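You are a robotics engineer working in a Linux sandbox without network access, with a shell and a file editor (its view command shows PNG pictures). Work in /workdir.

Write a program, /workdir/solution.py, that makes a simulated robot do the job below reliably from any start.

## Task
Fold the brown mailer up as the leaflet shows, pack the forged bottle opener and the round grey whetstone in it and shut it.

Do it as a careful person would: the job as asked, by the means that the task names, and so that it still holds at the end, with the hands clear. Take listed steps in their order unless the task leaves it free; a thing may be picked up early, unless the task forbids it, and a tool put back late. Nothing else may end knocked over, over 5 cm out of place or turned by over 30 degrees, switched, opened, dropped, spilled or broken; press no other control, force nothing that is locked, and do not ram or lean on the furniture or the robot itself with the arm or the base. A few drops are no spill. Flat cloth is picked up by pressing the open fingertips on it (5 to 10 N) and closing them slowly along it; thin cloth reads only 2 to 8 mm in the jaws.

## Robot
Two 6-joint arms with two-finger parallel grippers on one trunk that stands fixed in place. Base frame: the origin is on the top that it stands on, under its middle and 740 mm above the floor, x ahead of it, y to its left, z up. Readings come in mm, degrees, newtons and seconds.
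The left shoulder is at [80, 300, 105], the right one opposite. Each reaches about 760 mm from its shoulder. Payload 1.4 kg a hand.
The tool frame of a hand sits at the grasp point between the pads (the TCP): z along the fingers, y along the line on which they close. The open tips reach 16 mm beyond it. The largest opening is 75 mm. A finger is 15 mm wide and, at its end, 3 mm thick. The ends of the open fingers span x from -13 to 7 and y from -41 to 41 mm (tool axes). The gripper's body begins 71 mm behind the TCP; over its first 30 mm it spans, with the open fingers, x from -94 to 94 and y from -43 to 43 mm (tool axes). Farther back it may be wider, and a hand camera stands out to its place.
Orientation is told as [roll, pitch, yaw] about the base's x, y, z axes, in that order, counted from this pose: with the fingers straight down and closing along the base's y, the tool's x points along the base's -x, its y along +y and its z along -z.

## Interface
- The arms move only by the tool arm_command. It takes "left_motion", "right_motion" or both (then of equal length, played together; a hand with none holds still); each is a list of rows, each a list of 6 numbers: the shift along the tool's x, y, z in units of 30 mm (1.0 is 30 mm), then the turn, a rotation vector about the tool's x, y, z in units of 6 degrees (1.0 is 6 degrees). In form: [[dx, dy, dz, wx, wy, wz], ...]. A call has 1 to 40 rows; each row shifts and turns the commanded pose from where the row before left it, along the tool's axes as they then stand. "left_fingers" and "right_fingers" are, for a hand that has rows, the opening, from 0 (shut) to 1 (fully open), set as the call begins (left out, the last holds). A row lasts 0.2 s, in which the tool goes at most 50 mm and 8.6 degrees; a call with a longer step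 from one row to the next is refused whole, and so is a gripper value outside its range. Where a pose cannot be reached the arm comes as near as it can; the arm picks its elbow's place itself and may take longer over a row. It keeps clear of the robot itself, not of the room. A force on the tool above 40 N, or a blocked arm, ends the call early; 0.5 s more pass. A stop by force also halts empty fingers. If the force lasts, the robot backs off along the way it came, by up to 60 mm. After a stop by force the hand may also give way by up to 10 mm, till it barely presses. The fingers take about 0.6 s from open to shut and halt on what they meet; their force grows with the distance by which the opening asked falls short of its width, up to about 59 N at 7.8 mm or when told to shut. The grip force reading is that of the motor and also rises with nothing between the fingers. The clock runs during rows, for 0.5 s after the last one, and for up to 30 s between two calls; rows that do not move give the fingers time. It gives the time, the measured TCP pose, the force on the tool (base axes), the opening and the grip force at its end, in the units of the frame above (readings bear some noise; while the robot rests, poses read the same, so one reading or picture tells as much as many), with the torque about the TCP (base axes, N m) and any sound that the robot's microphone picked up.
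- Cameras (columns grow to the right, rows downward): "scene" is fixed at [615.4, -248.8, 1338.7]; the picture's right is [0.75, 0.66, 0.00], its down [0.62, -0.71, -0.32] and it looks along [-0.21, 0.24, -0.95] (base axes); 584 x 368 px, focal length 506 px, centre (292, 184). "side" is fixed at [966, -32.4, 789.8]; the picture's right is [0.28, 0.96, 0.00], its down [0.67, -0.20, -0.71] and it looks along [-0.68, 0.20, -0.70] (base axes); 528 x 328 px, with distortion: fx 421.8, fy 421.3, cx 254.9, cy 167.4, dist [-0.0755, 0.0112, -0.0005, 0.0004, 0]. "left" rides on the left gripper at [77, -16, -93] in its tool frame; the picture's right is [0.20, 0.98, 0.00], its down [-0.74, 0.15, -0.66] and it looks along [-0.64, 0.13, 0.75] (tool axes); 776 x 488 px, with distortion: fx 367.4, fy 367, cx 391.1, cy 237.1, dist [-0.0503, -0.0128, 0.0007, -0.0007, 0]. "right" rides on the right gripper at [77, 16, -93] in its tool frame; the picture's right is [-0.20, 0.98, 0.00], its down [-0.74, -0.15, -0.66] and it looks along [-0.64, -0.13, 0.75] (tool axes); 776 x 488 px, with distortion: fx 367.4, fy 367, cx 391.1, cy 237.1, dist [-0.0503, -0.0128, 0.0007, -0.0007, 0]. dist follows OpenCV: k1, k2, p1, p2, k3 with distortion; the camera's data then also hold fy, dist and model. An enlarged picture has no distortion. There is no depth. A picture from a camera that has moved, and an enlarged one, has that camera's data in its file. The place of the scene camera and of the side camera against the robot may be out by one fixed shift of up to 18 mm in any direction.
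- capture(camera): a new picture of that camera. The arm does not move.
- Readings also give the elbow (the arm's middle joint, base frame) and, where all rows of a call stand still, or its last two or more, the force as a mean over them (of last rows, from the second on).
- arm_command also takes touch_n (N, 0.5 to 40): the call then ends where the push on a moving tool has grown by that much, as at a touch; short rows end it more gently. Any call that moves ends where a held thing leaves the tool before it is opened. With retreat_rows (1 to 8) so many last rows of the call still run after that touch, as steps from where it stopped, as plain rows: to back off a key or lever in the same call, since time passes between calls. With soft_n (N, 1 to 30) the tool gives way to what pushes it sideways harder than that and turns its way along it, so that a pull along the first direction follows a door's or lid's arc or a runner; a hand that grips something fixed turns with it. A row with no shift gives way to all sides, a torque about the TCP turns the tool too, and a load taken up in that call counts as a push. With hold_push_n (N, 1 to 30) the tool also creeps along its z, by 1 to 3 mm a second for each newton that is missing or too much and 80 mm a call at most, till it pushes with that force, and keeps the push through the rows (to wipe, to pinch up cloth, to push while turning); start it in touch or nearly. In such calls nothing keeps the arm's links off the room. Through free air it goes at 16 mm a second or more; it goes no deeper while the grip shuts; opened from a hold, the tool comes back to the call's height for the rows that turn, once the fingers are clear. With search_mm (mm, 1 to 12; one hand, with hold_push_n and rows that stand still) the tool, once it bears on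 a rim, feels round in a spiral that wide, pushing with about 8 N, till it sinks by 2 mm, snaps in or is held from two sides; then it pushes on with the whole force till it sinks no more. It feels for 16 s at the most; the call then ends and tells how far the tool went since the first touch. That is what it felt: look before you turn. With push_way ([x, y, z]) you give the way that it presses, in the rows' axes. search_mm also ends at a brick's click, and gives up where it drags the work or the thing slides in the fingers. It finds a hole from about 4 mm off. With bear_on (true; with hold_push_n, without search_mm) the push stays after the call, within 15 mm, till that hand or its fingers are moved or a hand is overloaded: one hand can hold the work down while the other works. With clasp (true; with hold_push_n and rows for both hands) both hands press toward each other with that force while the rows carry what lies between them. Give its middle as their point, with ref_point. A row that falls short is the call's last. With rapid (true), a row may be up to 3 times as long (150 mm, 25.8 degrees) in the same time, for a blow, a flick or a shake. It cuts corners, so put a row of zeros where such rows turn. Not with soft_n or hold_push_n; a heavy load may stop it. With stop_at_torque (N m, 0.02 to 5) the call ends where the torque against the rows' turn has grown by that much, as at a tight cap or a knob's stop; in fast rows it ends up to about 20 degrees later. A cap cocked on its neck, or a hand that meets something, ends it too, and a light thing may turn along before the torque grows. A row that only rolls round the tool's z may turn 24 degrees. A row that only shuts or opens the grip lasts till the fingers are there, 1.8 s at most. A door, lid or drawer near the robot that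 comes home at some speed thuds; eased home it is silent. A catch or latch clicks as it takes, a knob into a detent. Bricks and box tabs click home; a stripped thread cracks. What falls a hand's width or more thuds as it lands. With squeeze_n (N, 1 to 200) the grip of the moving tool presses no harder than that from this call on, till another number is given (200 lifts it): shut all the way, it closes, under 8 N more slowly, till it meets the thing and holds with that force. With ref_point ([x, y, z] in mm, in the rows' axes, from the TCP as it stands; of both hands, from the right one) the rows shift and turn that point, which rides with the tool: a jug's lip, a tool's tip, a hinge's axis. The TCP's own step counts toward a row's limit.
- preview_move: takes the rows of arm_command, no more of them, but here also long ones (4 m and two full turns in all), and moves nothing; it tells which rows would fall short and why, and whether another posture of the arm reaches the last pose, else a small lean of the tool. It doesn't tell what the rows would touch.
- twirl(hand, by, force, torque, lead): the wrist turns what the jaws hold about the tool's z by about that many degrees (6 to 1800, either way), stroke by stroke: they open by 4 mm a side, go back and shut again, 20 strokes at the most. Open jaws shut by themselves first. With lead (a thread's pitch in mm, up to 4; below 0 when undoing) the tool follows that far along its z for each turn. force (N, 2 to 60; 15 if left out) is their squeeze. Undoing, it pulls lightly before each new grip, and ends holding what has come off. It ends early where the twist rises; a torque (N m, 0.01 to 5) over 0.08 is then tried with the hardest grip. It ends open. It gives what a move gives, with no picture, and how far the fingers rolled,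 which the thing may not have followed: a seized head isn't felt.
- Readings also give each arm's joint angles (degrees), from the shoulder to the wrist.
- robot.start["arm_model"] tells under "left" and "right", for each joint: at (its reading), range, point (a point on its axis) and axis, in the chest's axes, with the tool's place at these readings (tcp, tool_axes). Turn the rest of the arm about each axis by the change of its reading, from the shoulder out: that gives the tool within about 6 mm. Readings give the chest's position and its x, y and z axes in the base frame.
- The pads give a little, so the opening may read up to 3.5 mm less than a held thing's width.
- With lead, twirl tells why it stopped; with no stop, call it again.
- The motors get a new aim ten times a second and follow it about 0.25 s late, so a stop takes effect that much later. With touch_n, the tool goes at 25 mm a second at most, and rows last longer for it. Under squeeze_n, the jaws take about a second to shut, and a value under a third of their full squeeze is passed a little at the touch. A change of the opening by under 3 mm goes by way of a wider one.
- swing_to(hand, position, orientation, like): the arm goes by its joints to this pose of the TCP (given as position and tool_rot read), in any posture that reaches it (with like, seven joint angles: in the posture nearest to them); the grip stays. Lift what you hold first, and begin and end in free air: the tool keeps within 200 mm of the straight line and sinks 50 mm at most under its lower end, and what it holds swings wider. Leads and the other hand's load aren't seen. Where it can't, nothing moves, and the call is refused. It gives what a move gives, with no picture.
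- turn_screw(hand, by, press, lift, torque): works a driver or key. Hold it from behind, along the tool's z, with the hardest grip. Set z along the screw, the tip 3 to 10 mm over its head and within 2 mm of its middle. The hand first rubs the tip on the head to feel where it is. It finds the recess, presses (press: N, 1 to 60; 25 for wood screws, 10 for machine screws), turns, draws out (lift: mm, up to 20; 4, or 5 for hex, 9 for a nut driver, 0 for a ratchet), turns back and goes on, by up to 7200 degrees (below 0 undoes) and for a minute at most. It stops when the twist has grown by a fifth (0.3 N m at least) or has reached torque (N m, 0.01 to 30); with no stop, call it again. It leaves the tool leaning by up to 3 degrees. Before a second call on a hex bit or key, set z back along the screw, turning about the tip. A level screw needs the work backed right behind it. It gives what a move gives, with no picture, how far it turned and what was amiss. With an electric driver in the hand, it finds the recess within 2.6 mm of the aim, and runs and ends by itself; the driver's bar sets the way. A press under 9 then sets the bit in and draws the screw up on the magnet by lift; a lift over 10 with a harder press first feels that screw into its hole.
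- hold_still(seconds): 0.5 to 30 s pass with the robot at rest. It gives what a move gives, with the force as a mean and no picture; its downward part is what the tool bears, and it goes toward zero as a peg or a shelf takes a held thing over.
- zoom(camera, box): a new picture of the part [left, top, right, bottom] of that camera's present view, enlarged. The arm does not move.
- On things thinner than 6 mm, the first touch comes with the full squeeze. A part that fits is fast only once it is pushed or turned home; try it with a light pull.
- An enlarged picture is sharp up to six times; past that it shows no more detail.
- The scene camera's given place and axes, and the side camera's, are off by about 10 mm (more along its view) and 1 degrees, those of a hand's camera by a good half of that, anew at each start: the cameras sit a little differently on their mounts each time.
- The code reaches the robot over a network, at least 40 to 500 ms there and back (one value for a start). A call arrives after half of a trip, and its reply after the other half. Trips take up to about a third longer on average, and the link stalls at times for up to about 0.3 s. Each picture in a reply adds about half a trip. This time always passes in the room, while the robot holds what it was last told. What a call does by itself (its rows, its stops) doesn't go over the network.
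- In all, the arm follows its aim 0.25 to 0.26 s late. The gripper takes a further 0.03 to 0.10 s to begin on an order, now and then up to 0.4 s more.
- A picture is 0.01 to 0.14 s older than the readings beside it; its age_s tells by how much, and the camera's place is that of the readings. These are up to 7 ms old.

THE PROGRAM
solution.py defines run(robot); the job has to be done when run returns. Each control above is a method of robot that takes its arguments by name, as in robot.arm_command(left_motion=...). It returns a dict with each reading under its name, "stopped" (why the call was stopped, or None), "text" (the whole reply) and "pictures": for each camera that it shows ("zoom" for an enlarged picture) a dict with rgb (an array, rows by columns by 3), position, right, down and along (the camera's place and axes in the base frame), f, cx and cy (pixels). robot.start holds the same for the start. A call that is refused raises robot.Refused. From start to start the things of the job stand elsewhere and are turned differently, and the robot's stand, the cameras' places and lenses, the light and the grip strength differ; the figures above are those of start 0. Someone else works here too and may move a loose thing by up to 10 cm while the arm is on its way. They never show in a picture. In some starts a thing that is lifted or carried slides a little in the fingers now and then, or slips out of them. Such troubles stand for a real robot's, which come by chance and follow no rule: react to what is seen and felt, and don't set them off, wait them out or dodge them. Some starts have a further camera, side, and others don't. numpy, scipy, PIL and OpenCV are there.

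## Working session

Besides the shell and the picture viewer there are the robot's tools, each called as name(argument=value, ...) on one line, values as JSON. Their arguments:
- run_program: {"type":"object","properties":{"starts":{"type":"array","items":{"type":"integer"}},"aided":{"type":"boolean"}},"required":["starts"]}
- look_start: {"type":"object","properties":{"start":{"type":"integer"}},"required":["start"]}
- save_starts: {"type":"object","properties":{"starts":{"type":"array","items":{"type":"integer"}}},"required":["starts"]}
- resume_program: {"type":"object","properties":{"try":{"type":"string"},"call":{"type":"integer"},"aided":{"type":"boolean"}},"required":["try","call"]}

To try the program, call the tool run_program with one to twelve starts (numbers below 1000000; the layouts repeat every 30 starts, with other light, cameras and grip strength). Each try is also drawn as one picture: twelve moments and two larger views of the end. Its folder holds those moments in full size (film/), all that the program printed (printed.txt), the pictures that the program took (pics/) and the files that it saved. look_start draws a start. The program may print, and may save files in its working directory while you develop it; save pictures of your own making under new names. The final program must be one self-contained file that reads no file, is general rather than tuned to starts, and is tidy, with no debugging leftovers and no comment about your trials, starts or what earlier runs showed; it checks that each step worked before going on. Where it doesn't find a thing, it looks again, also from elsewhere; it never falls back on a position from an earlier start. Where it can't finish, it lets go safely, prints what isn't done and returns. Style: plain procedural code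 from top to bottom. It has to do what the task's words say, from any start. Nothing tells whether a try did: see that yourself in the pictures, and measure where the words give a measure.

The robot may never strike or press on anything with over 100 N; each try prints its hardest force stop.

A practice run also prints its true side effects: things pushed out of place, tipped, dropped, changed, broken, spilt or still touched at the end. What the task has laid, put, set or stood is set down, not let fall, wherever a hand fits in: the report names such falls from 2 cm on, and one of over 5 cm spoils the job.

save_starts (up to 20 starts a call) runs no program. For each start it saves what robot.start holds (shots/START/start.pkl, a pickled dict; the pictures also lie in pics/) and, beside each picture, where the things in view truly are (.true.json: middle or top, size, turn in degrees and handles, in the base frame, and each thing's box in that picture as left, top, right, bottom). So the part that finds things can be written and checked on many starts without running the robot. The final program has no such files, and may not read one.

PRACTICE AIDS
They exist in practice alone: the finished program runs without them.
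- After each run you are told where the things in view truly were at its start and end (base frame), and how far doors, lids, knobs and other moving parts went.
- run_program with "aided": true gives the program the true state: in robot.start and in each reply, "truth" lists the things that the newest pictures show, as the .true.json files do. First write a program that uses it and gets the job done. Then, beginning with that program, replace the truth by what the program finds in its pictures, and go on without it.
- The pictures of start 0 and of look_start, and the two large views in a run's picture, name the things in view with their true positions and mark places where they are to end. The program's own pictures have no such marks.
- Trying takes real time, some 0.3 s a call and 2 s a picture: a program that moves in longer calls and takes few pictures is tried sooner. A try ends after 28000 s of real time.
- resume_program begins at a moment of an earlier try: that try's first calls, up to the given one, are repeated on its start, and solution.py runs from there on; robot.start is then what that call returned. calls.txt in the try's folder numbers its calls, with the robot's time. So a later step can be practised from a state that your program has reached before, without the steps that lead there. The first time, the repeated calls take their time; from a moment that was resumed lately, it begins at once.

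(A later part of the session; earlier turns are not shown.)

```bash
cd /workdir; cat dev/job.py; cat dev/arm.py
```

```text
# Where the mailer is folded (x, y, yaw), and where its middle is kept while it is turned there.
BENCH, TURNING_SPOT, MIDDLE = np.array([230.0, 4, -90]), np.array([236.0, 4]), np.array([0, 40.0, 0])
ALOFT = [0, -5, 62, 70, 90, 0]
HAND = {1: "right", -1: "left"}
TAG = {1: "+", -1: "-"}
X, Y = np.array([1.0, 0, 0]), np.array([0, 1.0, 0])


def to_box(point):
    centre, frame = box_frame()
    return frame.T @ (np.array(point, float) - centre)


def hand_goal(hand):
    """Where the fingertips were last sent, in the box's frame."""
    place, axes = forward(hand, state["goal"][hand] + offsets(hand))
    return to_box(place + axes @ TIP)


def wrapped(degrees):
    return (degrees + 180) % 360 - 180


def leaning(toward, tilt, camera):
    """Tool axes with the hand leaning that way from upright, and its camera on the given side."""
    return spin(np.cross(UP, toward), tilt) @ pointing(-UP, camera)


def posed(s, out, back, camera):
    """Tool axes of the hand on side s, leaning outward and toward the lid; its camera is outward (0) or in front (90)."""
    lean = np.array([s * out, back, 1e-9])
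    return leaning(lean * [1, 1, 0] + 1e-9 * X, np.hypot(out, back), spin(UP, -s * camera) @ X * s)


def facing(hand, place, tilt=12, roll=60):
    """Tool axes at a place for a hand that leans toward its own shoulder, its camera rolled aside."""
    back = unit((to_box([60, 300 * SIDE[hand], 0]) - place) * [1, 1, 0])
    return leaning(back, tilt, spin(UP, roll * SIDE[hand]) @ back)


def both(waypoints, step=20, turn=6, **options):
    """Moves several hands at once along straight lines."""
    play({hand: trace(hand, way, step, turn) for hand, way in waypoints.items()}, **options)


def grip(hand, opening, squeeze=200, rest=2):
    play({hand: []}, {hand: opening}, rest, squeeze_n=squeeze)


def lift(*hands, by=40):
    """Takes the strain out of the arms where they stand, then lifts the hands."""
    ways = {}
    for hand in hands:
        place, axes = hand_pose(hand)
        ways[hand] = [pose(place, axes, push=(0, 0, -4))] if state["extra"][hand].any() else []
        ways[hand] += [pose(place + 4 * UP, axes), pose(place + by * UP, axes)]
    both(ways, step=12)


def bear_down(spots, force):
    """Sets fingertips on the card: {hand: (place, axes)}."""
    both({hand: [pose(place + 12 * UP, axes)] for hand, (place, axes) in spots.items()})
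    both({hand: [pose(place - UP, axes), pose(place - UP, axes, push=-force * UP)] for hand, (place, axes) in spots.items()}, step=5)


def rise():
    """Takes both hands straight up, above all that stands on the table, and ahead of their shoulders."""
    ways = {}
    for hand in SIDE:
        place, axes = hand_pose(hand)
        back = facing(hand, place, 0, 0)[:, 0]
        ways[hand] = [pose([*place[:2], z], spin(np.cross(UP, back), tilt) @ axes) for z, tilt in ((140, 8), (220, 24), (320, 44))]
    both(ways, step=30)
    swing({hand: [ALOFT] for hand in SIDE})


def on_card(point, margin=14):
    ring = point[:2] + margin * np.array([(np.cos(a), np.sin(a)) for a in np.arange(12) * np.pi / 6] + [(0, 0)])
    return np.any([inside(name, ring, 0.1) for name in NAMES], 0).all()


def slide(grips, goal):
    """Slides the flat mailer toward (x, y, yaw) under one fingertip or two: {hand: point of the card}."""
    force, creep = 8.0, 1.2
    bear_down({hand: (p, facing(hand, p)) for hand, p in grips.items()}, force)
    middle, angle = np.mean(list(grips.values()), 0), wrapped(goal[2] - state["belief"][2])
    shift = to_box([*goal[:2], 0] + spin(UP, goal[2]) @ middle) - middle
    count = int(max(np.linalg.norm(shift) / 14, abs(angle) / 4)) + 2
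    ways = {}
    for hand, p in grips.items():
        path = [middle + t * shift + spin(UP, t * angle) @ (p - middle) - UP for t in np.linspace(0, creep, count + 1)]
        ways[hand] = [pose(b, facing(hand, b), push=force * (0.5 * unit(b - a + 1e-6) - UP)) for a, b in zip(path, path[1:])]
    both(ways, step=50, turn=30)
    lift(*grips)
    state["belief"][:3] = goal
    find_flat(grips)


def find_flat(hands):
    """Finds the flat mailer again near where it was thought to be, under these hands."""
    expected = state["belief"][:3].copy()
    for camera in ["scene", *hands]:
        found, _ = find_blank(picture(camera), expected, 130, expected[2] + np.arange(-40, 41, 2))
        if found is not None:
            state["belief"][:3] = found + (state["scene error"] if camera == "scene" else 0)
            doubt(12, 3)
            if any(look(hand, reaches=WIDE, share=0.55) for hand in hands):
                if camera == "scene":
                    state["scene error"] = state["belief"][:3] - found
                return
    raise Stuck("the mailer is not where it was expected")


def hover(grips):
    """Brings hands over points of the flat card, looks, and shuts the fingers."""
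    known = {hand: hand in state["calibrated"] for hand in grips}
    travel({hand: [pose(p + 45 * UP, facing(hand, p))] for hand, p in grips.items()}, {hand: 0 if known[hand] else 75 for hand in grips})
    state["calibrated"] |= {hand for hand in grips if not known[hand] and find_mount(hand)}
    if not any([look(hand, reaches=WIDE, share=0.55) for hand in grips]):
        find_flat(grips)
    if not all(known.values()):
        play({hand: [] for hand in grips}, {hand: 0 for hand in grips}, 2)


WIDE = (40, 24, 12, 6, 4, 3)


def spot_for(yaw):
    """The mailer's place when its middle is on the turning spot."""
    return np.r_[TURNING_SPOT - (spin(UP, yaw) @ MIDDLE)[:2], yaw]


def elbow_room(hand, point):
    """How freely a hand works at a point: neither too near the robot nor too far from it."""
    reach = np.linalg.norm(to_box([60, 300 * SIDE[hand], 0]) - point)
    return min(reach - 200, 520 - reach, np.linalg.norm(to_box([10, 0, 0]) - point) - 160, 60)


def place_mailer():
    """Slides the flat mailer in front of the robot and turns its lid away from it."""
    for _ in range(12):
        miss = BENCH - state["belief"][:3]
        miss[2] = wrapped(miss[2])
        goal = spot_for(state["belief"][2])
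        if np.linalg.norm(miss[:2]) < 14 and abs(miss[2]) < 4:
            return
        if np.linalg.norm(goal[:2] - state["belief"][:2]) > (35 if abs(miss[2]) > 20 else 65):
            options = [(hand, np.array([x, y, CARD])) for hand in SIDE for x in (-75, 0, 75) for y in (-85, -20, 40, 90, 160)]
            hand, point = max(options, key=lambda option: elbow_room(*option) - np.linalg.norm(option[1] - MIDDLE) / 4)
            grips = {hand: point}
            swing({other: [ALOFT] for other in SIDE if other != hand})
        elif abs(miss[2]) > 20:
            stroke = miss[2] / np.ceil((abs(miss[2]) - 8) / 55)
            across = spin(UP, 90 - 0.58 * stroke - state["belief"][2]) @ X * 125
            middles = sorted((np.array([x, y, CARD]) for x in range(-40, 41, 5) for y in range(-10, 81, 5)), key=lambda p: np.linalg.norm(p - MIDDLE))
            middle = next(p for p in middles if on_card(p + across) and on_card(p - across))
            grips, goal = {"left": middle + across, "right": middle - across}, spot_for(state["belief"][2] + stroke)
        else:
            grips, goal = {HAND[s]: np.array([128.0 * s, 35, CARD]) for s in HAND}, BENCH
        hover(grips)
        slide(grips, goal)
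        say("slid")
    raise Stuck("the mailer would not slide into place")


def fold(name):
    return state["folds"].get(name, 0.0)


def on_panel(name, folds, x, y, off=0.0):
    """The point that lies that far off a panel's outer face, and the panel's axes, at these folds."""
    turns, shifts = panel_frames({**state["folds"], **folds})
    i = NAMES.index(name)
    return turns[i] @ [x, y, -off] + shifts[i], turns[i]


def prise():
    """Lifts the front wall off the table: one finger pins the base, the other holds the wall's edge by friction."""
    hand, flat, length, peak = "right", leaning(X, 12, X), 58.6, 58
    side = np.sign(flat[1, 1])

    def rolled(roll, opening, back=0, force=0):
        axes = spin(-X, roll) @ flat
        return pose([45, inset - 52.5, CARD - 1] - back * axes[:, 2], axes, TIP + side * opening / 2 * Y, -force * UP)

    def edge(angle):
        run, rise = inset + length * np.cos(np.radians(angle)), length * np.sin(np.radians(angle))
        return np.hypot(run, rise), np.degrees(np.arctan2(rise, run))

    for attempt in range(3):
        angle = max(fold("front"), 0)
        if angle >= 24:
            break
        inset = np.sqrt(70.5 ** 2 - (length * np.sin(np.radians(angle))) ** 2) - length * np.cos(np.radians(angle))
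        (span, slope), (end_span, end_slope) = edge(angle), edge(peak)
        start = max(slope - 10, min(slope / 3, 3) - 4)
        end, narrow = start + end_slope - slope, np.cos(np.radians(slope - start))
        if attempt == 0:
            travel({hand: [rolled(start, 75, 70), rolled(start, 75, 25)]}, {hand: 75})
            look(hand, {"front": 8})
        move(hand, [rolled(start, 75, 25), rolled(start, 75, 8)], step=10)
        look(hand, {"front": 8})
        move(hand, [rolled(start, 75), rolled(start, 75, 0, 10)], step=5)
        say("  landed %.1f" % start, hand)
        move(hand, [rolled(start, span * narrow, 0, 10)], 45, rest=6, squeeze_n=11)
        say("  pinched %.1f" % (span * narrow), hand)
        move(hand, [rolled(start, span * narrow, 0, 20)], rest=1)
        for k in (0.25, 0.5, 0.75, 1):
            move(hand, [rolled(start + k * (end - start), (span + k * k * (end_span - span)) * narrow, 0, 20)], turn=3.5)
            say("  rolled %.1f" % (end_span * narrow), hand)
        move(hand, [rolled(end, 75, 0, 15)], 75, rest=1, squeeze_n=200)
        move(hand, [rolled(end, 75, -1, 3), rolled(end - 10, 75, 25)], step=10)
        doubt(2, 1)
        state["folds"]["front"] = max(fold("front"), 14)
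        look(hand, {"front": 12})
    say("prised", hand)


# The arms: joint ranges, stiffness (N mm per radian) and link lengths.
SIDE = {"left": 1, "right": -1}
RANGE = np.array([[-148, 173], [-88, 118], [2, 175], [-88, 88], [2, 178], [-118, 118]], float)
STIFFNESS = np.array([80, 80, 80, 10, 10, 10]) * 1e3
UPPER, FORE, FORE_BEND, WRIST, TOOL = 264.0, 252.24, np.radians(13.76), 74.0, np.array([44.1, 0, 165.9])
UP, TIP = np.array([0, 0, 1.0]), np.array([0, 0, 16.0])
FINGER = [(16, -5, 5, 0, 2.5), (0, -13, 7, 0, 4.5), (-10, -24, 7, 0, 6.5), (-20, -35, 7, 0, 10),
          (-35, -52, 8, 0, 16.5), (-57, -85, 10, 0, 26)]
state = {}


def about(i, angle):
    """Rotation about the x, y or z axis, in radians."""
    m, j, k = np.eye(3), (i + 1) % 3, (i + 2) % 3
    m[j, j] = m[k, k] = np.cos(angle)
    m[k, j], m[j, k] = np.sin(angle), -np.sin(angle)
    return m


def turn_of(matrix):
    """Rotation vector in degrees."""
    return np.degrees(Rotation.from_matrix(matrix).as_rotvec())


def forward(hand, joints):
    """Place and axes of the TCP."""
    s, q = SIDE[hand], np.radians(joints)
    a, b, c = q[1], q[1] + q[2] - FORE_BEND, q[1] + q[2] + q[3]
    swing = about(2, -s * q[0])
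    wrist = swing @ [20 + UPPER * np.sin(a) + FORE * np.sin(b) + WRIST * np.sin(c), 0,
                     UPPER * np.cos(a) + FORE * np.cos(b) + WRIST * np.cos(c)] + [60, 300 * s, 105]
    axes = swing @ about(1, c) @ about(0, -s * (q[4] - np.pi / 2)) @ about(2, -s * q[5])
    return wrist + axes @ TOOL, axes


def inverse(hand, place, axes):
    """Joint angles for a pose of the TCP, and by how much they stay within reach."""
    s = SIDE[hand]
    w = place - axes @ TOOL - [60, 300 * s, 105]
    swing = np.arctan2(w[1], w[0])
    m = about(2, -swing) @ axes
    pitch = np.arctan2(m[0, 2], m[2, 2]) % (2 * np.pi)
    r, z = np.hypot(w[0], w[1]) - 20 - WRIST * np.sin(pitch), w[2] - WRIST * np.cos(pitch)
    bend = np.arccos(np.clip((r * r + z * z - UPPER ** 2 - FORE ** 2) / (2 * UPPER * FORE), -1, 1))
    lift = np.arctan2(r, z) - np.arctan2(FORE * np.sin(bend), UPPER + FORE * np.cos(bend))
    q = np.degrees([-s * swing, lift, bend + FORE_BEND, pitch - lift - bend - FORE_BEND,
                    np.pi / 2 - s * np.arcsin(np.clip(-m[1, 2], -1, 1)), -s * np.arctan2(m[1, 0], m[1, 1])])
    return q, min(np.min(q - RANGE[:, 0]), np.min(RANGE[:, 1] - q), UPPER + FORE - np.hypot(r, z))


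def jacobian(hand, joints, point):
    """Shift of a point of the tool (mm) and the tool's turn (degrees) for one degree of each joint."""
    place, axes = forward(hand, joints)
    columns = []
    for step in np.eye(6) * 0.01:
        p, r = forward(hand, joints + step)
        d = r @ axes.T
        columns.append(np.r_[p + r @ point - place - axes @ point, np.degrees([d[2, 1], d[0, 2], d[1, 0]])] / 0.01)
    return np.array(columns).T


def call(name, **arguments):
    """One call to the robot; keeps the newest readings."""
    reply = getattr(state["robot"], name)(**arguments)
    if "left_position" in reply:
        state["reply"] = reply
    return reply


def joints_read(hand):
    return np.delete(np.array(state["reply"][hand + "_joint angles"], float), 2)


def joints_now(hand):
    """The joint readings, refined by the pose reading."""
    reply = state["reply"]
    axes = Rotation.from_euler("xyz", reply[hand + "_tool_rot"], degrees=True).as_matrix() @ np.diag([-1.0, 1, -1])
    q = joints_read(hand)
    p, r = forward(hand, q)
    slope = jacobian(hand, q, np.zeros(3))
    miss = np.r_[reply[hand + "_position"] - p, turn_of(axes @ r.T)]
    weight = np.diag([1, 1, 1, 4, 4, 4]) / 0.3 ** 2
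    return q + np.linalg.solve(slope.T @ weight @ slope + np.eye(6) / 0.12 ** 2, slope.T @ weight @ miss)


def offsets(hand):
    """By how much the true joint angles differ from their readings."""
    return state["belief"][3:9] if hand == "left" else state["belief"][9:15]


def box_frame():
    x, y, yaw = state["belief"][:3]
    return np.array([x, y, 0.0]), spin(UP, yaw)


def width(hand):
    return state["reply"][hand + "_width"]


def hand_pose(hand, point=TIP):
    """Where a point of the tool truly is, and the tool's axes, in the box's frame."""
    p, r = forward(hand, joints_now(hand) + offsets(hand))
    centre, frame = box_frame()
    return frame.T @ (p + r @ point - centre), frame.T @ r


def pose(place, axes, point=TIP, push=(0, 0, 0)):
    """A waypoint in the box's frame: that point of the tool at that place, pushing with that force."""
    return np.array(place, float), axes, np.array(point, float), np.array(push, float)


def pointing(z, x):
    """Tool axes with the fingers along z and the camera's side toward x."""
    z = unit(z)
    x = unit(np.array(x, float) - z * np.dot(x, z))
    return np.stack([x, np.cross(z, x), z], 1)


def solve(hand, waypoint):
    """Joint readings at a waypoint, the extra aim that gives its push, and the room left in reach."""
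    place, axes, point, push = waypoint
    centre, frame = box_frame()
    q, room = inverse(hand, centre + frame @ (place - axes @ point), frame @ axes)
    extra = np.zeros(6)
    if push.any():
        extra = np.degrees(np.degrees(jacobian(hand, q, point)[:3].T @ (frame @ push)) / STIFFNESS)
    q = q - offsets(hand)
    return q, extra, min(room, inverse(hand, *forward(hand, q + extra))[1])


def trace(hand, waypoints, step, turn):
    """Joint goals and extra aims, one for each row, along straight lines through the waypoints."""
    p, r = forward(hand, state["goal"][hand] + offsets(hand))
    centre, frame = box_frame()
    p, r, had, out = frame.T @ (p - centre), frame.T @ r, state["extra"][hand], []
    for place, axes, point, push in waypoints:
        start, rotation = p + r @ point, turn_of(axes @ r.T)
        extra = solve(hand, (place, axes, point, push))[1]
        count = int(np.ceil(max(np.linalg.norm(place - start) / step, np.linalg.norm(rotation) / turn,
                                np.abs(extra - had).max() / 2.5, 1)))
        for t in np.arange(1, count + 1) / count:
            between = Rotation.from_rotvec(np.radians(rotation * t)).as_matrix() @ r
            q, _, room = solve(hand, pose(start + t * (place - start), between, point))
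            if room < 0:
                raise Stuck("the %s arm cannot reach its way" % hand)
            out.append((q, had + t * (extra - had)))
        p, r, had = place - axes @ point, axes, extra
    return out


def take_stock(hand):
    """Takes the measured pose as the commanded one, as the robot does at the start and after a stop."""
    q = joints_now(hand)
    state["goal"][hand], state["aim"][hand] = q, forward(hand, q)
    state["extra"][hand], state["lead"][hand] = np.zeros(6), np.zeros(6)


def play(plans, fingers=None, rest=0, **options):
    """Runs joint goals on one or both arms, leading each joint by its friction."""
    fingers, count = fingers or {}, max(len(plan) for plan in plans.values())
    aims = {}
    for hand, plan in plans.items():
        plan = plan or [(state["goal"][hand], state["extra"][hand])]
        at, lead, aims[hand] = joints_now(hand), state["lead"][hand], []
        if state["extra"][hand].any():
            at = state["goal"][hand]
        for q, extra in plan + plan[-1:] * (max(count, 1) - len(plan)):
            moving = np.abs(q - at) > 0.1
            lead = np.where(moving, np.sign(q - at), lead)
            at = np.where(moving, q, at)
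            aims[hand].append(np.clip(q + extra + lead * state["slack"][hand] + state["bias"][hand],
                                      RANGE[:, 0] + 0.5, RANGE[:, 1] - 0.5))
        state["goal"][hand], state["extra"][hand], state["lead"][hand] = *plan[-1], lead
    rows = {hand: [] for hand in plans}
    for i in range(max(count, 1)):
        ends = {hand: forward(hand, aims[hand][i]) for hand in plans}
        parts = max(int(max(np.linalg.norm(ends[h][0] - state["aim"][h][0]) / 48,
                            np.linalg.norm(turn_of(state["aim"][h][1].T @ ends[h][1])) / 8.4)) + 1 for h in plans)
        for hand in plans:
            (p, r), (p1, r1) = state["aim"][hand], ends[hand]
            rotation = turn_of(r.T @ r1) / parts
            for _ in range(parts):
                rows[hand].append([float(v) for v in np.r_[r.T @ (p1 - p) / parts / 30, rotation / 6]])
                r = r @ Rotation.from_rotvec(np.radians(rotation)).as_matrix()
            state["aim"][hand] = ends[hand]
    for hand in plans:
        rows[hand] += [[0.0] * 6] * rest
    for first in range(0, len(rows[hand]), 40):
        arguments = {h + "_motion": rows[h][first:first + 40] for h in plans}
        arguments.update({h + "_fingers": float(np.clip(mm / 75, 0, 1)) for h, mm in fingers.items()})
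        reply = call("arm_command", **arguments, **options)
        if reply["stopped"] or "out of reach" in reply["text"]:
            for hand in plans:
                take_stock(hand)
            if "left the tool" not in (reply["stopped"] or ""):
                raise Stuck("a move was stopped: %s" % (reply["stopped"] or "out of reach"))
            done = min(min(range(len(plan)), key=lambda i: np.abs(plan[i][0] - state["goal"][hand]).max(), default=0)
                       for hand, plan in plans.items())
            return play({hand: plan[done:] for hand, plan in plans.items()}, fingers, rest, **options)


def move(hand, waypoints, opening=None, step=20, turn=6, rest=0, **options):
    """Moves one hand along straight lines; step and turn are those of a row of 0.2 s."""
    play({hand: trace(hand, waypoints, step, turn)}, None if opening is None else {hand: opening}, rest, **options)


def swing(goals, fingers=None):
    """Moves hands through free air to lists of joint angles."""
    plans = {}
    for hand, stations in goals.items():
        q, plans[hand] = state["goal"][hand], []
        for goal in np.array(stations, float):
            count = int(np.abs((goal - q) / [5, 5, 6, 7, 7, 8]).max()) + 2
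            plans[hand] += [(q + (goal - q) * t, np.zeros(6)) for t in np.arange(1, count + 1) / count]
            q = goal
    play(plans, fingers)


def travel(waypoints, fingers=None):
    """Moves hands through free air, joint by joint."""
    goals = {hand: [solve(hand, waypoint) for waypoint in way] for hand, way in waypoints.items()}
    for hand, way in goals.items():
        if min(room for _, _, room in way) < 0:
            raise Stuck("the %s arm cannot reach its goal" % hand)
    swing({hand: [q for q, _, _ in way] for hand, way in goals.items()}, fingers)


class Stuck(Exception):
    """A step that cannot be done."""
```

```bash
cd /workdir; cat dev/sim.py; cat dev/dbg.py; cat dev/build.py; cat dev/e24.py; cat dev/logs.sh; cat dev/opt.py
```

```text
"""My own rough replica (measured sizes, guessed card law) for checking motions: sim.py [x y yaw] [fold=deg ...]"""
import sys,os,time,pickle,numpy as np,cv2,mujoco
from scipy.spatial.transform import Rotation as Ro
from scipy.spatial import ConvexHull
os.chdir('/workdir/tmp'); G={}
exec(compile(open(os.environ.get('SOL','/workdir/solution.py')).read(),'solution','exec'),G)
PANELS,NAMES,SIDE,FINGER,forward,inverse=[G[k] for k in('PANELS','NAMES','SIDE','FINGER','forward','inverse')]
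sys.path.insert(0,'/workdir/dev'); import selfc; MARGIN=selfc.make(G)
R0=np.diag([-1.,1,-1]); MU=float(os.environ.get('MU',1.2)); KC=float(os.environ.get('KC',.7)); MT=float(os.environ.get('MT',.33))
def f(v): return ' '.join('%.6g'%x for x in np.ravel(v))
def bx(x0,x1,y0,y1,z0,z1): return np.array([(x,y,z) for x in(x0,x1) for y in(y0,y1) for z in(z0,z1)],float)
def cyl(a,b,r,n=10):
    a,b=np.array(a,float),np.array(b,float); d=(b-a)/np.linalg.norm(b-a); u=np.cross(d,[.3,.5,.8]); u/=np.linalg.norm(u); v=np.cross(d,u)
    return np.array([p+r*(np.cos(t)*u+np.sin(t)*v) for p in(a,b) for t in np.arange(n)*2*np.pi/n])
GEO={}; assets=[]
def geom(name,P,col,extra=''):
    GEO[name]=(P,col); assets.append(f'<mesh name="{name}" vertex="{f(P/1000)}"/>'); return f'<geom name="{name}" type="mesh" mesh="{name}" {extra}/>'
def inert(m,p=(0,0,0),i=1e-3): return f'<inertial mass="{m}" pos="{f(p)}" diaginertia="{i} {i} {i}"/>'
def arm(h):
    s=SIDE[h]; c=(90,90,100) if s>0 else (110,90,70); E=f'contype="{2 if s>0 else 4}" conaffinity="{13 if s>0 else 11}" priority="1" friction="{MU} .005 .0001"'
    fl=np.radians([.33,.75,.5,.33,.5,.5])*[80,80,80,10,10,10]; dm=[5,5,5,1,1,1]
    J=lambda i,ax:f'<joint name="{h}{i}" axis="{f(ax)}" damping="{dm[i]}" frictionloss="{fl[i]}" armature="{.03 if i<3 else .005}" solreffriction=".004 1" solimpfriction=".99 .999 .001"/>'
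    fo=252.24*np.array([-np.sin(np.radians(13.76)),0,np.cos(np.radians(13.76))]); fing=''
    for sd in(-1,1):
        S=G['finger_points'](0,sd); gs=''.join(geom(f'{h} finger{sd} {i}',np.r_[S[i],S[i+1]],c,E) for i in range(len(S)-1))+geom(f'{h} finger{sd} root',bx(-85,10,0,sd*26,-71,-57),c,E)
        fing+=f'<body name="{h}f{sd}" gravcomp="1">{inert(.07,i=1e-4)}<joint name="{h}f{sd}" type="slide" axis="0 {sd} 0" range="0 .0375" damping="30" armature=".3" solreflimit=".004 1"/>{gs}</body>'
    hand=geom(h+' rail',bx(-94,10,-43,43,-92,-71),c,E)+geom(h+' motor',cyl((-44,0,-90),(-44,0,-195),30),c,E)+geom(h+' camera',bx(70,104,-16*s-17,-16*s+17,-122,-86),c,E)+geom(h+' stalk',cyl((-20,0,-122),(80,-16*s,-112),9,6),c,E)
    return f'''<body gravcomp="1" pos="{f([.06,.3*s,.105])}">{inert(.5)}{J(0,(0,0,-s))}{geom(h+' base',cyl((0,0,-100),(0,0,35),50),c,'contype="0" conaffinity="9"')}
<body gravcomp="1" pos=".02 0 0">{inert(1.4,(0,0,.13),.01)}{J(1,(0,1,0))}{geom(h+' upper',cyl((0,0,0),(0,0,290),40),(200,200,200),E)}
<body gravcomp="1" pos="0 0 .264">{inert(1,fo/2000,.006)}{J(2,(0,1,0))}{geom(h+' fore',cyl((-50,0,0),fo*1.1,33),(200,200,200),E)}
<body gravcomp="1" pos="{f(fo/1000)}">{inert(.45,(0,0,.05))}{J(3,(0,1,0))}{geom(h+' wrist',cyl((0,0,-20),(0,0,74),36),c,E)}{geom(h+' wrist motor',cyl((-100,0,74),(30,0,74),30),c,E)}
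<body gravcomp="1" pos="0 0 .074">{inert(.35)}{J(4,(-s,0,0))}
<body gravcomp="1">{inert(.1)}{J(5,(0,0,-s))}<body name="{h}" gravcomp="1" pos=".0441 0 .1659">{inert(.6,(-.03,0,-.1))}{hand}{fing}</body></body></body></body></body></body></body>'''
def panel(n,origin):
    par,(px,py),(dx,dy),out=PANELS[n]; o=np.array([px,py,1.5]) if par else np.array([0,0,1.5]); out=np.array(out,float)
    P=np.array([(x,y,z) for x,y in out for z in(0,3)])-o; a=ConvexHull(out).volume
    j=f'<joint name="{n}" axis="{dy} {-dx} 0" stiffness="{KC*hl(n)/1000}" damping="{.06*KC*hl(n)/1000}" armature="2e-5" frictionloss="{.13*KC*hl(n)/1000}" range="-12 {160 if n[-4:-1] in ("ear","ing") else 140}" solreffriction=".004 1" solimpfriction=".99 .999 .001" solreflimit=".004 1"/>' if par else '<freejoint name="box"/>'
    col=(215,165,110) if n[:3] in('bas','lid','out') else (225,140,90) if 'ear' in n or 'wing' in n else (195,170,120)
    return f'<body name="{n}" pos="{f((o-origin)/1000)}">{j}{geom(n,P,col,f"""mass="{a*8e-7}" contype="1" conaffinity="15" """)}'+''.join(panel(k,o) for k in NAMES if PANELS[k][0]==n)+'</body>'
def hl(n): return {'fro':190,'bac':190,'lid':175,'tuc':165,'out':105,'top':99,'inn':98,'win':92}[n[:3]] if 'ear' not in n else 53
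THINGS=[('opener',bx(-66,66,-9,9,-8.5,8.5),(50,50,50)),('stone',cyl((0,0,-8.5),(0,0,8.5),27.5,14),(170,170,170))]
body=arm('left')+arm('right')+panel('base',np.zeros(3))+''.join(f'<body name="{n}" pos="{-.3} {.2*i-.1} .009"><freejoint name="{n}"/>{geom(n,P,c,"""mass=".1" contype="1" conaffinity="15" """)}</body>' for i,(n,P,c) in enumerate(THINGS))
post=geom('post',cyl((10,0,4),(10,0,25),55),(60,60,90),'contype="8" conaffinity="7"')+geom('pole',cyl((10,0,25),(10,0,700),16),(60,60,90),'contype="8" conaffinity="7"')
act=''.join(f'<position name="{h}{i}" joint="{h}{i}" kp="{80 if i<3 else 10}"/>' for h in SIDE for i in range(6))+''.join(f'<position name="{h}f" joint="{h}f1" kp="30000" forcerange="-100 100"/>' for h in SIDE)
ex=''.join(f'<exclude body1="{a}" body2="{b}"/>' for t in'+-' for a,b in(('outer'+t,'inner'+t),('base','inner'+t)))
m=mujoco.MjModel.from_xml_string(f'''<mujoco><option timestep=".002" integrator="implicitfast" cone="elliptic" impratio="10"/><default><geom friction="{MT} .005 .0001" solref=".004 1" solimp=".95 .99 .001"/></default>
<asset>{''.join(assets)}</asset><worldbody><geom name="table" type="plane" size="2 2 .1" contype="8" conaffinity="7"/>{post}{body}</worldbody><contact>{ex}</contact>
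<equality>{''.join(f'<joint joint1="{h}f1" joint2="{h}f-1" solref=".004 1" solimp=".99 .999 .001"/>' for h in SIDE)}</equality><actuator>{act}</actuator></mujoco>''')
d=mujoco.MjData(m); QA={h:[m.joint(f'{h}{i}').qposadr[0] for i in range(6)] for h in SIDE}; HI=[m.joint(n).qposadr[0] for n in NAMES[1:]]
FACES={}
for n,(P,c) in GEO.items():
    H=ConvexHull(P); F={}
    for s_,e in zip(H.simplices,H.equations): F.setdefault(tuple(np.round(e,3)),set()).update(s_)
    FACES[n]=[(np.array(e[:3]),list(i)) for e,i in F.items()]
def render(eye,at,size=(400,280),span=420,label=''):
    eye,at=np.array(eye,float),np.array(at,float); a=at-eye; D=np.linalg.norm(a); a/=D; r=np.cross(a,[0,0,1]); r/=np.linalg.norm(r); M=np.stack([r,np.cross(a,r),a]); W,H=size; fo=W*D/span
    im=np.full((H,W,3),235,np.uint8); Z=np.zeros((H,W))
    for n,(P,c) in GEO.items():
        b=m.geom(n).bodyid[0]; R=d.xmat[b].reshape(3,3); Q=(P@R.T+d.xpos[b]*1000-eye)@M.T
        if Q[:,2].min()<50: continue
        U=Q[:,:2]/Q[:,2:]*fo+[W/2,H/2]
        for nn,i in FACES[n]:
            N=M@R@nn; k=N@Q[i[0]]
            if k>=0: continue
            x0,y0=np.maximum(U[i].min(0).astype(int)-1,0); x1,y1=np.minimum(U[i].max(0).astype(int)+2,[W,H])
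            if x1<=x0 or y1<=y0: continue
            mk=np.zeros((y1-y0,x1-x0),np.uint8); hull=cv2.convexHull(np.round((U[i]-[x0,y0])*16).astype(np.int32)); cv2.fillConvexPoly(mk,hull,1,8,4); cv2.polylines(mk,[hull],True,2,1,8,4)
            iz=np.minimum((N[0]*(np.arange(x0,x1)-W/2)[None]/fo+N[1]*(np.arange(y0,y1)-H/2)[:,None]/fo+N[2])/k,1/Q[i,2].min())
            ok=(mk>0)&(iz>Z[y0:y1,x0:x1]); Z[y0:y1,x0:x1][ok]=iz[ok]; sh=.65+.35*abs((R@nn)@[.3,.4,.87])
            im[y0:y1,x0:x1][ok]=(np.array(c[::-1])*sh*np.where(mk[ok]==2,.6,1)[:,None]).astype(np.uint8)
    cv2.putText(im,label,(4,16),0,.5,(0,0,200),1); return im
class Sim:
    class Refused(Exception): pass
    def __init__(s,box,folds={}):
        s.cmd={}; s.open={h:.0375 for h in SIDE}; s.sq={h:59 for h in SIDE}; f0=np.array([folds.get(n,0.) for n in NAMES[1:]]); s.rest=np.maximum(f0-7,0); s.shots=[]; s.latched={}; s.hits={}
        for h in SIDE:
            q=np.array([0,24.8,75,80,90,0.]); d.qpos[QA[h]]=np.radians(q-[0,0,0,0,90,0]); s.cmd[h]=forward(h,q)
            for sd in(1,-1): d.joint(f'{h}f{sd}').qpos=.0375
        s.q={h:d.qpos[QA[h]].copy() for h in SIDE}; d.qpos[HI]=np.radians(f0)
        d.joint('box').qpos=[box[0]/1000,box[1]/1000,.0015,np.cos(np.radians(box[2]/2)),0,0,np.sin(np.radians(box[2]/2))]; mujoco.mj_forward(m,d); s.start=s.reply()
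    def folds(s): return dict(zip(NAMES[1:],np.degrees(d.qpos[HI])))
    def box(s): R=d.body('base').xmat.reshape(3,3); return np.r_[d.body('base').xpos[:2]*1000,np.degrees(np.arctan2(R[1,0],R[0,0]))],np.degrees(np.arccos(min(R[2,2],1)))
    def reply(s):
        r={'time':d.time,'stopped':None,'text':'','pictures':{}}
        for h in SIDE:
            r[h+'_position']=d.body(h).xpos*1000; r[h+'_tool_rot']=Ro.from_matrix(d.body(h).xmat.reshape(3,3)@R0).as_euler('xyz',degrees=True)
            r[h+'_joint angles']=np.insert(np.degrees(d.qpos[QA[h]])+[0,0,0,0,90,0],2,0); r[h+'_width']=round(max(d.joint(h+'f1').qpos[0]*2000,0),1); r[h+'_grip_force']=0
        b,t=s.box(); F=s.folds()
        r['truth']=[{'name':'brown mailer','centre':[*b[:2],round(d.body('base').xpos[2]*1000)],'yaw':b[2],'tilt':round(t)}]+[{'name':k,'now':F[v]} for k,v in G['TN'].items()]
        return r
    def tick(s,goal):
        for h in SIDE:
            s.q[h]+=(goal[h]-s.q[h])*.12; i=m.actuator(h+'0').id; d.ctrl[i:i+6]=s.q[h]; a=m.actuator(h+'f'); c=d.ctrl[a.id] if d.time else .0375
            d.ctrl[a.id]=c+np.clip((s.open[h] or -.004)-c,-.0012,.0012); a.forcerange=[-2*s.sq[h],100]
        th=np.degrees(d.qpos[HI]); want=.6*th-8; s.rest=np.maximum(s.rest,want*.8); s.rest+=np.maximum(want-s.rest,0)*.02/3
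        for t in'+-':
            ii=[NAMES.index(k+t)-1 for k in('outer','top','inner')]; P=d.body('inner'+t); e=d.body('base').xmat.reshape(3,3).T@(P.xpos+P.xmat.reshape(3,3)@[float(t+'.0564'),0,0]-d.body('base').xpos)*1000
            if t not in s.latched and abs(e[0])>89 and abs(e[0])<96 and e[2]<4.5 and th[ii[2]]>40:
                s.latched[t]=ii; G['print']('   SIM click',t)
                for i in ii: m.joint(NAMES[i+1]).stiffness=5
        for ii in s.latched.values(): s.rest[ii]=90
        m.qpos_spring[HI]=np.radians(s.rest); mujoco.mj_step(m,d,10)
        for i,c in enumerate(d.contact):
            a,b=m.geom(c.geom1).name,m.geom(c.geom2).name; ra,rb=a.startswith(('left','right')),b.startswith(('left','right'))
            if ra or rb:
                if not ra: a,b=b,a
                F=np.zeros(6); mujoco.mj_contactForce(m,d,i,F)
                if F[0]>.05: k=(a,b); s.hits[k]=max(s.hits.get(k,0),F[0])
    def run(s,T):
        goal={h:np.radians(inverse(h,*s.cmd[h])[0]-[0,0,0,0,90,0]) for h in SIDE}; old=getattr(s,'goal',goal); n=int(round(T/.02))
        for i in range(n): s.tick({h:old[h]+(goal[h]-old[h])*min((i+1)/10,1) for h in SIDE})
        s.goal=goal
    def arm_command(s,**k):
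        s.hits={}; s.run(.2); worst=(99,'')
        for h in SIDE:
            if h+'_fingers' in k: s.open[h]=k[h+'_fingers']*.0375
            if 'squeeze_n' in k and h+'_motion' in k: s.sq[h]=min(k['squeeze_n'],59)
        for i in range(len(k.get('left_motion') or k['right_motion'])):
            for h in SIDE:
                if h+'_motion' in k: r=np.array(k[h+'_motion'][i]); p,R=s.cmd[h]; s.cmd[h]=(p+R@r[:3]*30,R@Ro.from_rotvec(np.radians(r[3:]*6)).as_matrix())
            s.run(.2); worst=min(worst,MARGIN(*[inverse(h,*s.cmd[h])[0] for h in SIDE]))
        if worst[0]<15: G['print']('   SIM SELF %.0f %s'%worst)
        s.run(.7 if 'squeeze_n' not in k else 2)
        bad={f'{a}/{b}':round(float(v),1) for(a,b),v in s.hits.items() if 'finger' not in a or b.startswith(('left','right','po')) or (b=='table' and a[-1]!='0') or os.environ.get('ALL')}
        if bad: G['print']('   SIM HIT',bad)
        return s.reply()
    def hold_still(s,seconds): s.run(seconds); return s.reply()
    def capture(s,camera): s.run(.2); return {'text':''}
    def shot(s,label,eye=(250,-600,450),at=(0,0,50),span=480):
        b,_=s.box(); B=G['spin']((0,0,1),b[2]); c=np.r_[b[:2],0]; s.shots.append(render(c+B@eye,c+B@at,span=span,label=str(label)))
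def look(h,loose=None,**k):
    G['call']('capture',camera=h); st=G['state']; st['belief'][:3]=S.box()[0]+rng.normal(0,NOISE,3)*[1,1,.3]; F=S.folds()
    st['folds']={**st['folds'],**{n:F[n]+rng.normal(0,NOISE*2) for n in loose or {}}}; return {'good':200,'share':.8}
if __name__=='__main__':
    a=[x for x in sys.argv[1:] if '=' not in x]; NOISE=float(os.environ.get('NOISE',0)); rng=np.random.default_rng(int(os.environ.get('SEED',0)))
    F={}
    for x in sys.argv[1:]:
        if '=' in x: k,v=x.split('='); F.update({n:float(v) for n in NAMES if n==k or n[:-1]==k.replace('_',' ') or n==k.replace('_',' ')})
    S=Sim([float(x) for x in a],F); G.update(look=look,picture=lambda c:None,find_blank=lambda *a:(S.box()[0],.8),find_mount=lambda h:True,shot=S.shot,BLOB=None,SIM=S,dump=lambda:0); t=time.time(); G['run'](S)
    print(open('log.txt').read(),'sim %.0f s, real %.0f s'%(d.time,time.time()-t))
    if S.shots:
        c=3 if len(S.shots)<=9 else 4; I=S.shots+[S.shots[0]*0]*(-len(S.shots)%c); cv2.imwrite('s.png',np.vstack([np.hstack(I[i:i+c]) for i in range(0,len(I),c)]))


# ---- development only ----
import builtins, pickle, copy, base64, zlib, time as _time
np.set_printoptions(precision=1, suppress=True, linewidth=220)
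_LOG = open('log.txt', 'w'); _D = {'n': 0, 'log': [], 'truth': {}, 'looks': 0}
def print(*a): builtins.print(*a, file=_LOG, flush=True)
def _note(r):
    for t in r.get('truth') or []: _D['truth'][t['name'].replace('brown mailer ', '')] = dict(t, n=_D['n'])
_call = call
def call(name, **a):
    r = _call(name, **a); _D['n'] += 1; _note(r)
    rem = [l for l in r['text'].split('\n') if l and not l.startswith(('time', 'left_', 'right_', 'chest', 'left joints', 'right joints'))] if name == 'arm_command' else []
    if rem: print('   REMARK', _D['n'], rem)
    _D['log'].append([_D['n'], name, {k: v for k, v in r.items() if k != 'pictures'}, snap()])
    if len(_D['log']) % 10 == 0: dump()
    return r
def snap(): return copy.deepcopy({k: v for k, v in state.items() if k != 'robot'} | {'reply': {k: v for k, v in state['reply'].items() if k not in ('pictures', 'truth', 'arm_model')}})
def dump(): pickle.dump(_D['log'], open('log.pkl', 'wb'))
TN = {'front wall': 'front', 'back wall': 'back', 'lid': 'lid', 'tuck flap': 'tuck'}
for _s, _t in (('right', '+'), ('left', '-')):
    for _a, _b in (('outer wall', 'outer'), ('wall top', 'top'), ('inner wall', 'inner'), ('front ear', 'front ear'), ('back ear', 'back ear'), ('lid wing', 'wing')):
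        TN[_s + ' ' + _a] = _b + _t
def true_folds(): return {TN[k]: t['now'] for k, t in _D['truth'].items() if k in TN}
def true_box(): b = _D['truth']['brown mailer']; return np.array([*b['centre'][:2], b['yaw']])
def say(tag='', *hands):
    out = [tag, '#%d' % _D['n'], 't%.0f' % state['reply']['time']]
    for h in hands:
        p, r = hand_pose(h); out += [h[0].upper(), p.round().astype(int), 'w%.0f' % width(h), 'off', (p - hand_goal(h)).round().astype(int)]
    if 'brown mailer' in _D['truth']:
        b = _D['truth']['brown mailer']
        out += ['| box', true_box().astype(int), b['centre'][2], b['tilt'], ' '.join('%s%s=%.0f' % ('' if t['n'] == _D['n'] else '~', TN[k].replace('front ear', 'fe').replace('back ear', 'be'), t['now']) for k, t in _D['truth'].items() if k in TN and abs(t['now']) > 0.9)]
    print(*out)
def mark(name): _D['log'][-1][3] = snap(); print('MARK', name, _D['n']); dump()
def restore(robot, blob):
    _D['n'], s, _D['truth'] = pickle.loads(zlib.decompress(base64.b64decode(blob))); state.update(s); state['robot'] = robot
_look = look
def look(hand, *a, **k):
    fit = _look(hand, *a, **k)
    _D['log'][-1][3] = snap()
    if fit is None: print('   look', hand, _D['n'], 'FAILED'); return None
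    im = fit['camera']['rgb'][:, :, ::-1].copy()
    for u, g in zip(*fit['marks']): cv2.circle(im, (int(round(u[0] * 16)), int(round(u[1] * 16))), 18, (0, 255, 0) if g else (0, 0, 255), -1, cv2.LINE_AA, 4)
    cv2.putText(im, '%d %s' % (_D['n'], hand), (5, 24), 0, 0.8, (0, 255, 255), 2); cv2.imwrite('fit_%03d.jpg' % _D['n'], im)
    loose = (a[0] if a else k.get('loose')) or {}
    print('   look', hand, _D['n'], 'good', fit['good'], '%.2f' % fit['share'], 'chg', fit['change'][:6], 'box', state['belief'][:3], 'dq', offsets(hand), ' '.join('%s=%.0f(%.0f)' % (n, fit['folds'][n], s) for n, s in zip(loose, fit['sd'][6:])))
    return fit
def shot(*a, **k): pass
def force(h):
    q = joints_now(h); dq = state['goal'][h] + state['extra'][h] - q
    return box_frame()[1].T @ np.linalg.lstsq(np.degrees(jacobian(h, q, TIP)[:3]).T[:5] / STIFFNESS[:5, None], np.radians(dq)[:5], rcond=None)[0]
def fine(t):
    F = true_folds()
    if 'top' + t in F: print('       ', ' '.join('%s=%.1f' % (k, F[k + t]) for k in ('outer', 'top', 'inner')), 'grip', state['reply'][HAND[1 if t == '+' else -1] + '_grip_force'], state['reply'][HAND[1 if t == '+' else -1] + '_width'])
"""build.py EXPERIMENT [RUN:CALL|RUN:MARK ...]: assembles a development solution.py"""
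import sys,base64,zlib,os,pickle,glob,re
parts=['model','fit','arm','see']+[p for p in('find','job','fold','pack') if os.path.exists(f'/workdir/dev/{p}.py')]+['dbg',sys.argv[1]]
s=''.join(open(f'/workdir/dev/{p}.py').read() for p in parts); B=[]
for a in sys.argv[2:]:
    r,c=a.split(':')
    for d in sorted(glob.glob(f'/workdir/runs/{int(r):03d}_*' if r.isdigit() else '/workdir/runs/'+r)):
        m=[c] if c.isdigit() else re.findall(r'MARK %s (\d+)'%c,open(d+'/log.txt').read())
        if not m: continue
        L=[l for l in pickle.load(open(d+'/log.pkl','rb')) if l[0]<=int(m[-1])]; T={}
        for l in L:
            for t in l[2].get('truth') or []: T[t['name'].replace('brown mailer ','')]=dict(t,n=l[0])
        R=L[-1][3]['reply']; print(os.path.basename(d),'call',L[-1][0],L[-1][1])
        B.append((list(map(float,[*R['left_elbow'],*R['right_elbow'],*R['left_position'],*R['right_position']])),base64.b64encode(zlib.compress(pickle.dumps((L[-1][0],L[-1][3],T)))).decode()))
s+='\nBLOB=%r\n'%B
s+='''
def run(robot):
    try:
        if BLOB:
            R=robot.start; k=np.r_[R['left_elbow'],R['right_elbow'],R['left_position'],R['right_position']] if 'left_elbow' in R else 0
            restore(robot,min(BLOB,key=lambda b:np.abs(np.array(b[0])-k).sum())[1])
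        else: begin(robot); _note(robot.start)
        trial()
    except Exception:
        import traceback; print(traceback.format_exc()[-700:])
    dump()
'''
open('/workdir/solution.py','w').write(s)
def trial():
    if 'SIM' in globals():
        state['belief'][:3]=SIM.box()[0]; state['folds']=SIM.folds(); travel({HAND[s]:[porch(s)] for s in HAND})
    close_sides()
#!/bin/bash
# logs.sh [PATTERN]: logs of the newest run number
n=$(ls /workdir/runs | tail -1 | cut -c1-3); for d in /workdir/runs/${n}_*; do echo "== $(basename $d)"; grep -E "${1:-.}" $d/log.txt | cut -c1-${W:-230}; done; date +%T
"""search for hand orientations (right hand; the left is its mirror)"""
exec(open('/workdir/dev/clear.py').read())
import sys; sys.path.insert(0,'/workdir/dev'); import selfc; M=selfc.make(globals())
from scipy.optimize import differential_evolution
_P={}
def pts(w):
    if w not in _P:
        H=hand_points('right',w); rng=np.random.default_rng(0); P=[];L=[]
        for k,v in H.items():
            n={'f':450,'r':350,'m':120,'c':160}[k[0]]; v=v[rng.permutation(len(v))[:n]] if k[0]!='f' else np.r_[v[v[:,2]>-20][::3],v[v[:,2]<=-20][rng.permutation((v[:,2]<=-20).sum())[:n]]]
            P.append(v); L+=[k]*len(v)
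        _P[w]=np.vstack(P),np.array(L)
    return _P[w]
def qof(hand,place,A,point=TIP):
    c,F=box_frame(); return inverse(hand,c+F@(place-A@point),F@A)
def rate(st,A,other=None,why=False):
    P,L=pts(st.get('w',0)); point=st.get('point',TIP); Q=(P-point)@A.T+st['at']; s=16-P[:,2]; need=1+.11*s; ok=s>=st.get('skip',12); out={}
    if 'T' not in st: st['T']=panel_frames(st['folds'])
    T,S=st['T']; i=np.argmin((Q[:,2]/need)[ok]); out[L[ok][i]+'/table']=(Q[:,2]/need)[ok][i]; hits=0
    for j,n in enumerate(NAMES):
        if n in st.get('free',()): continue
        q=(Q-S[j])@T[j]; m=ok&(abs(q[:,2]-1.5)<1.5+2*need)&inside(n,q[:,:2],30)
        if n in st.get('pads',()): m&=np.char.str_len(L)!=3; m|=ok&(L=='cam')&(abs(q[:,2]-1.5)<30)
        if m.any():
            r=pdist(n,q[m])/need[m]; i=r.argmin(); hits+=(r<.5).sum(); out[L[m][i]+'/'+n]=r[i]
    q,room=qof('right',st['at'],A,point); out['reach']=room/6; m=M(np.array(ALOFT,float) if other is None else other,q); out['self '+m[1]]=m[0]/12
    if why: return ' '.join('%s=%.1f'%kv for kv in sorted(out.items(),key=lambda t:t[1])[:3])
    v=np.minimum(list(out.values()),2); return v.min()-.003*hits+.03*(v-2).sum()
def search(stations,other=None,vary=False,bounds=((-20,62),(-45,30),(-90,150)),iters=18):
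    ts=np.linspace(0,1,len(stations))
    def ori(x,t): return posed(1,*(x[:3]+t*(x[3:]-x[:3]) if vary else x))
    f=lambda x:-min(rate(st,ori(x,t),other) for st,t in zip(stations,ts))+(1e-3*abs(x[3:]-x[:3]).sum() if vary else 0)
    r=differential_evolution(f,list(bounds)*(2 if vary else 1),popsize=10,maxiter=iters,seed=1,polish=False,tol=0); print('best %.2f'%-r.fun,r.x.round())
    for st,t in zip(stations,ts): print('   ',st['at'],rate(st,ori(r.x,t),other,True))
    return r.x
def mirror_q(at,A,point=TIP): return qof('right',np.array(at,float),A,point)[0]
def face(name,folds,x,y,off=3): state['folds']={}; return on_panel(name,folds,x,y,off)[0]
```

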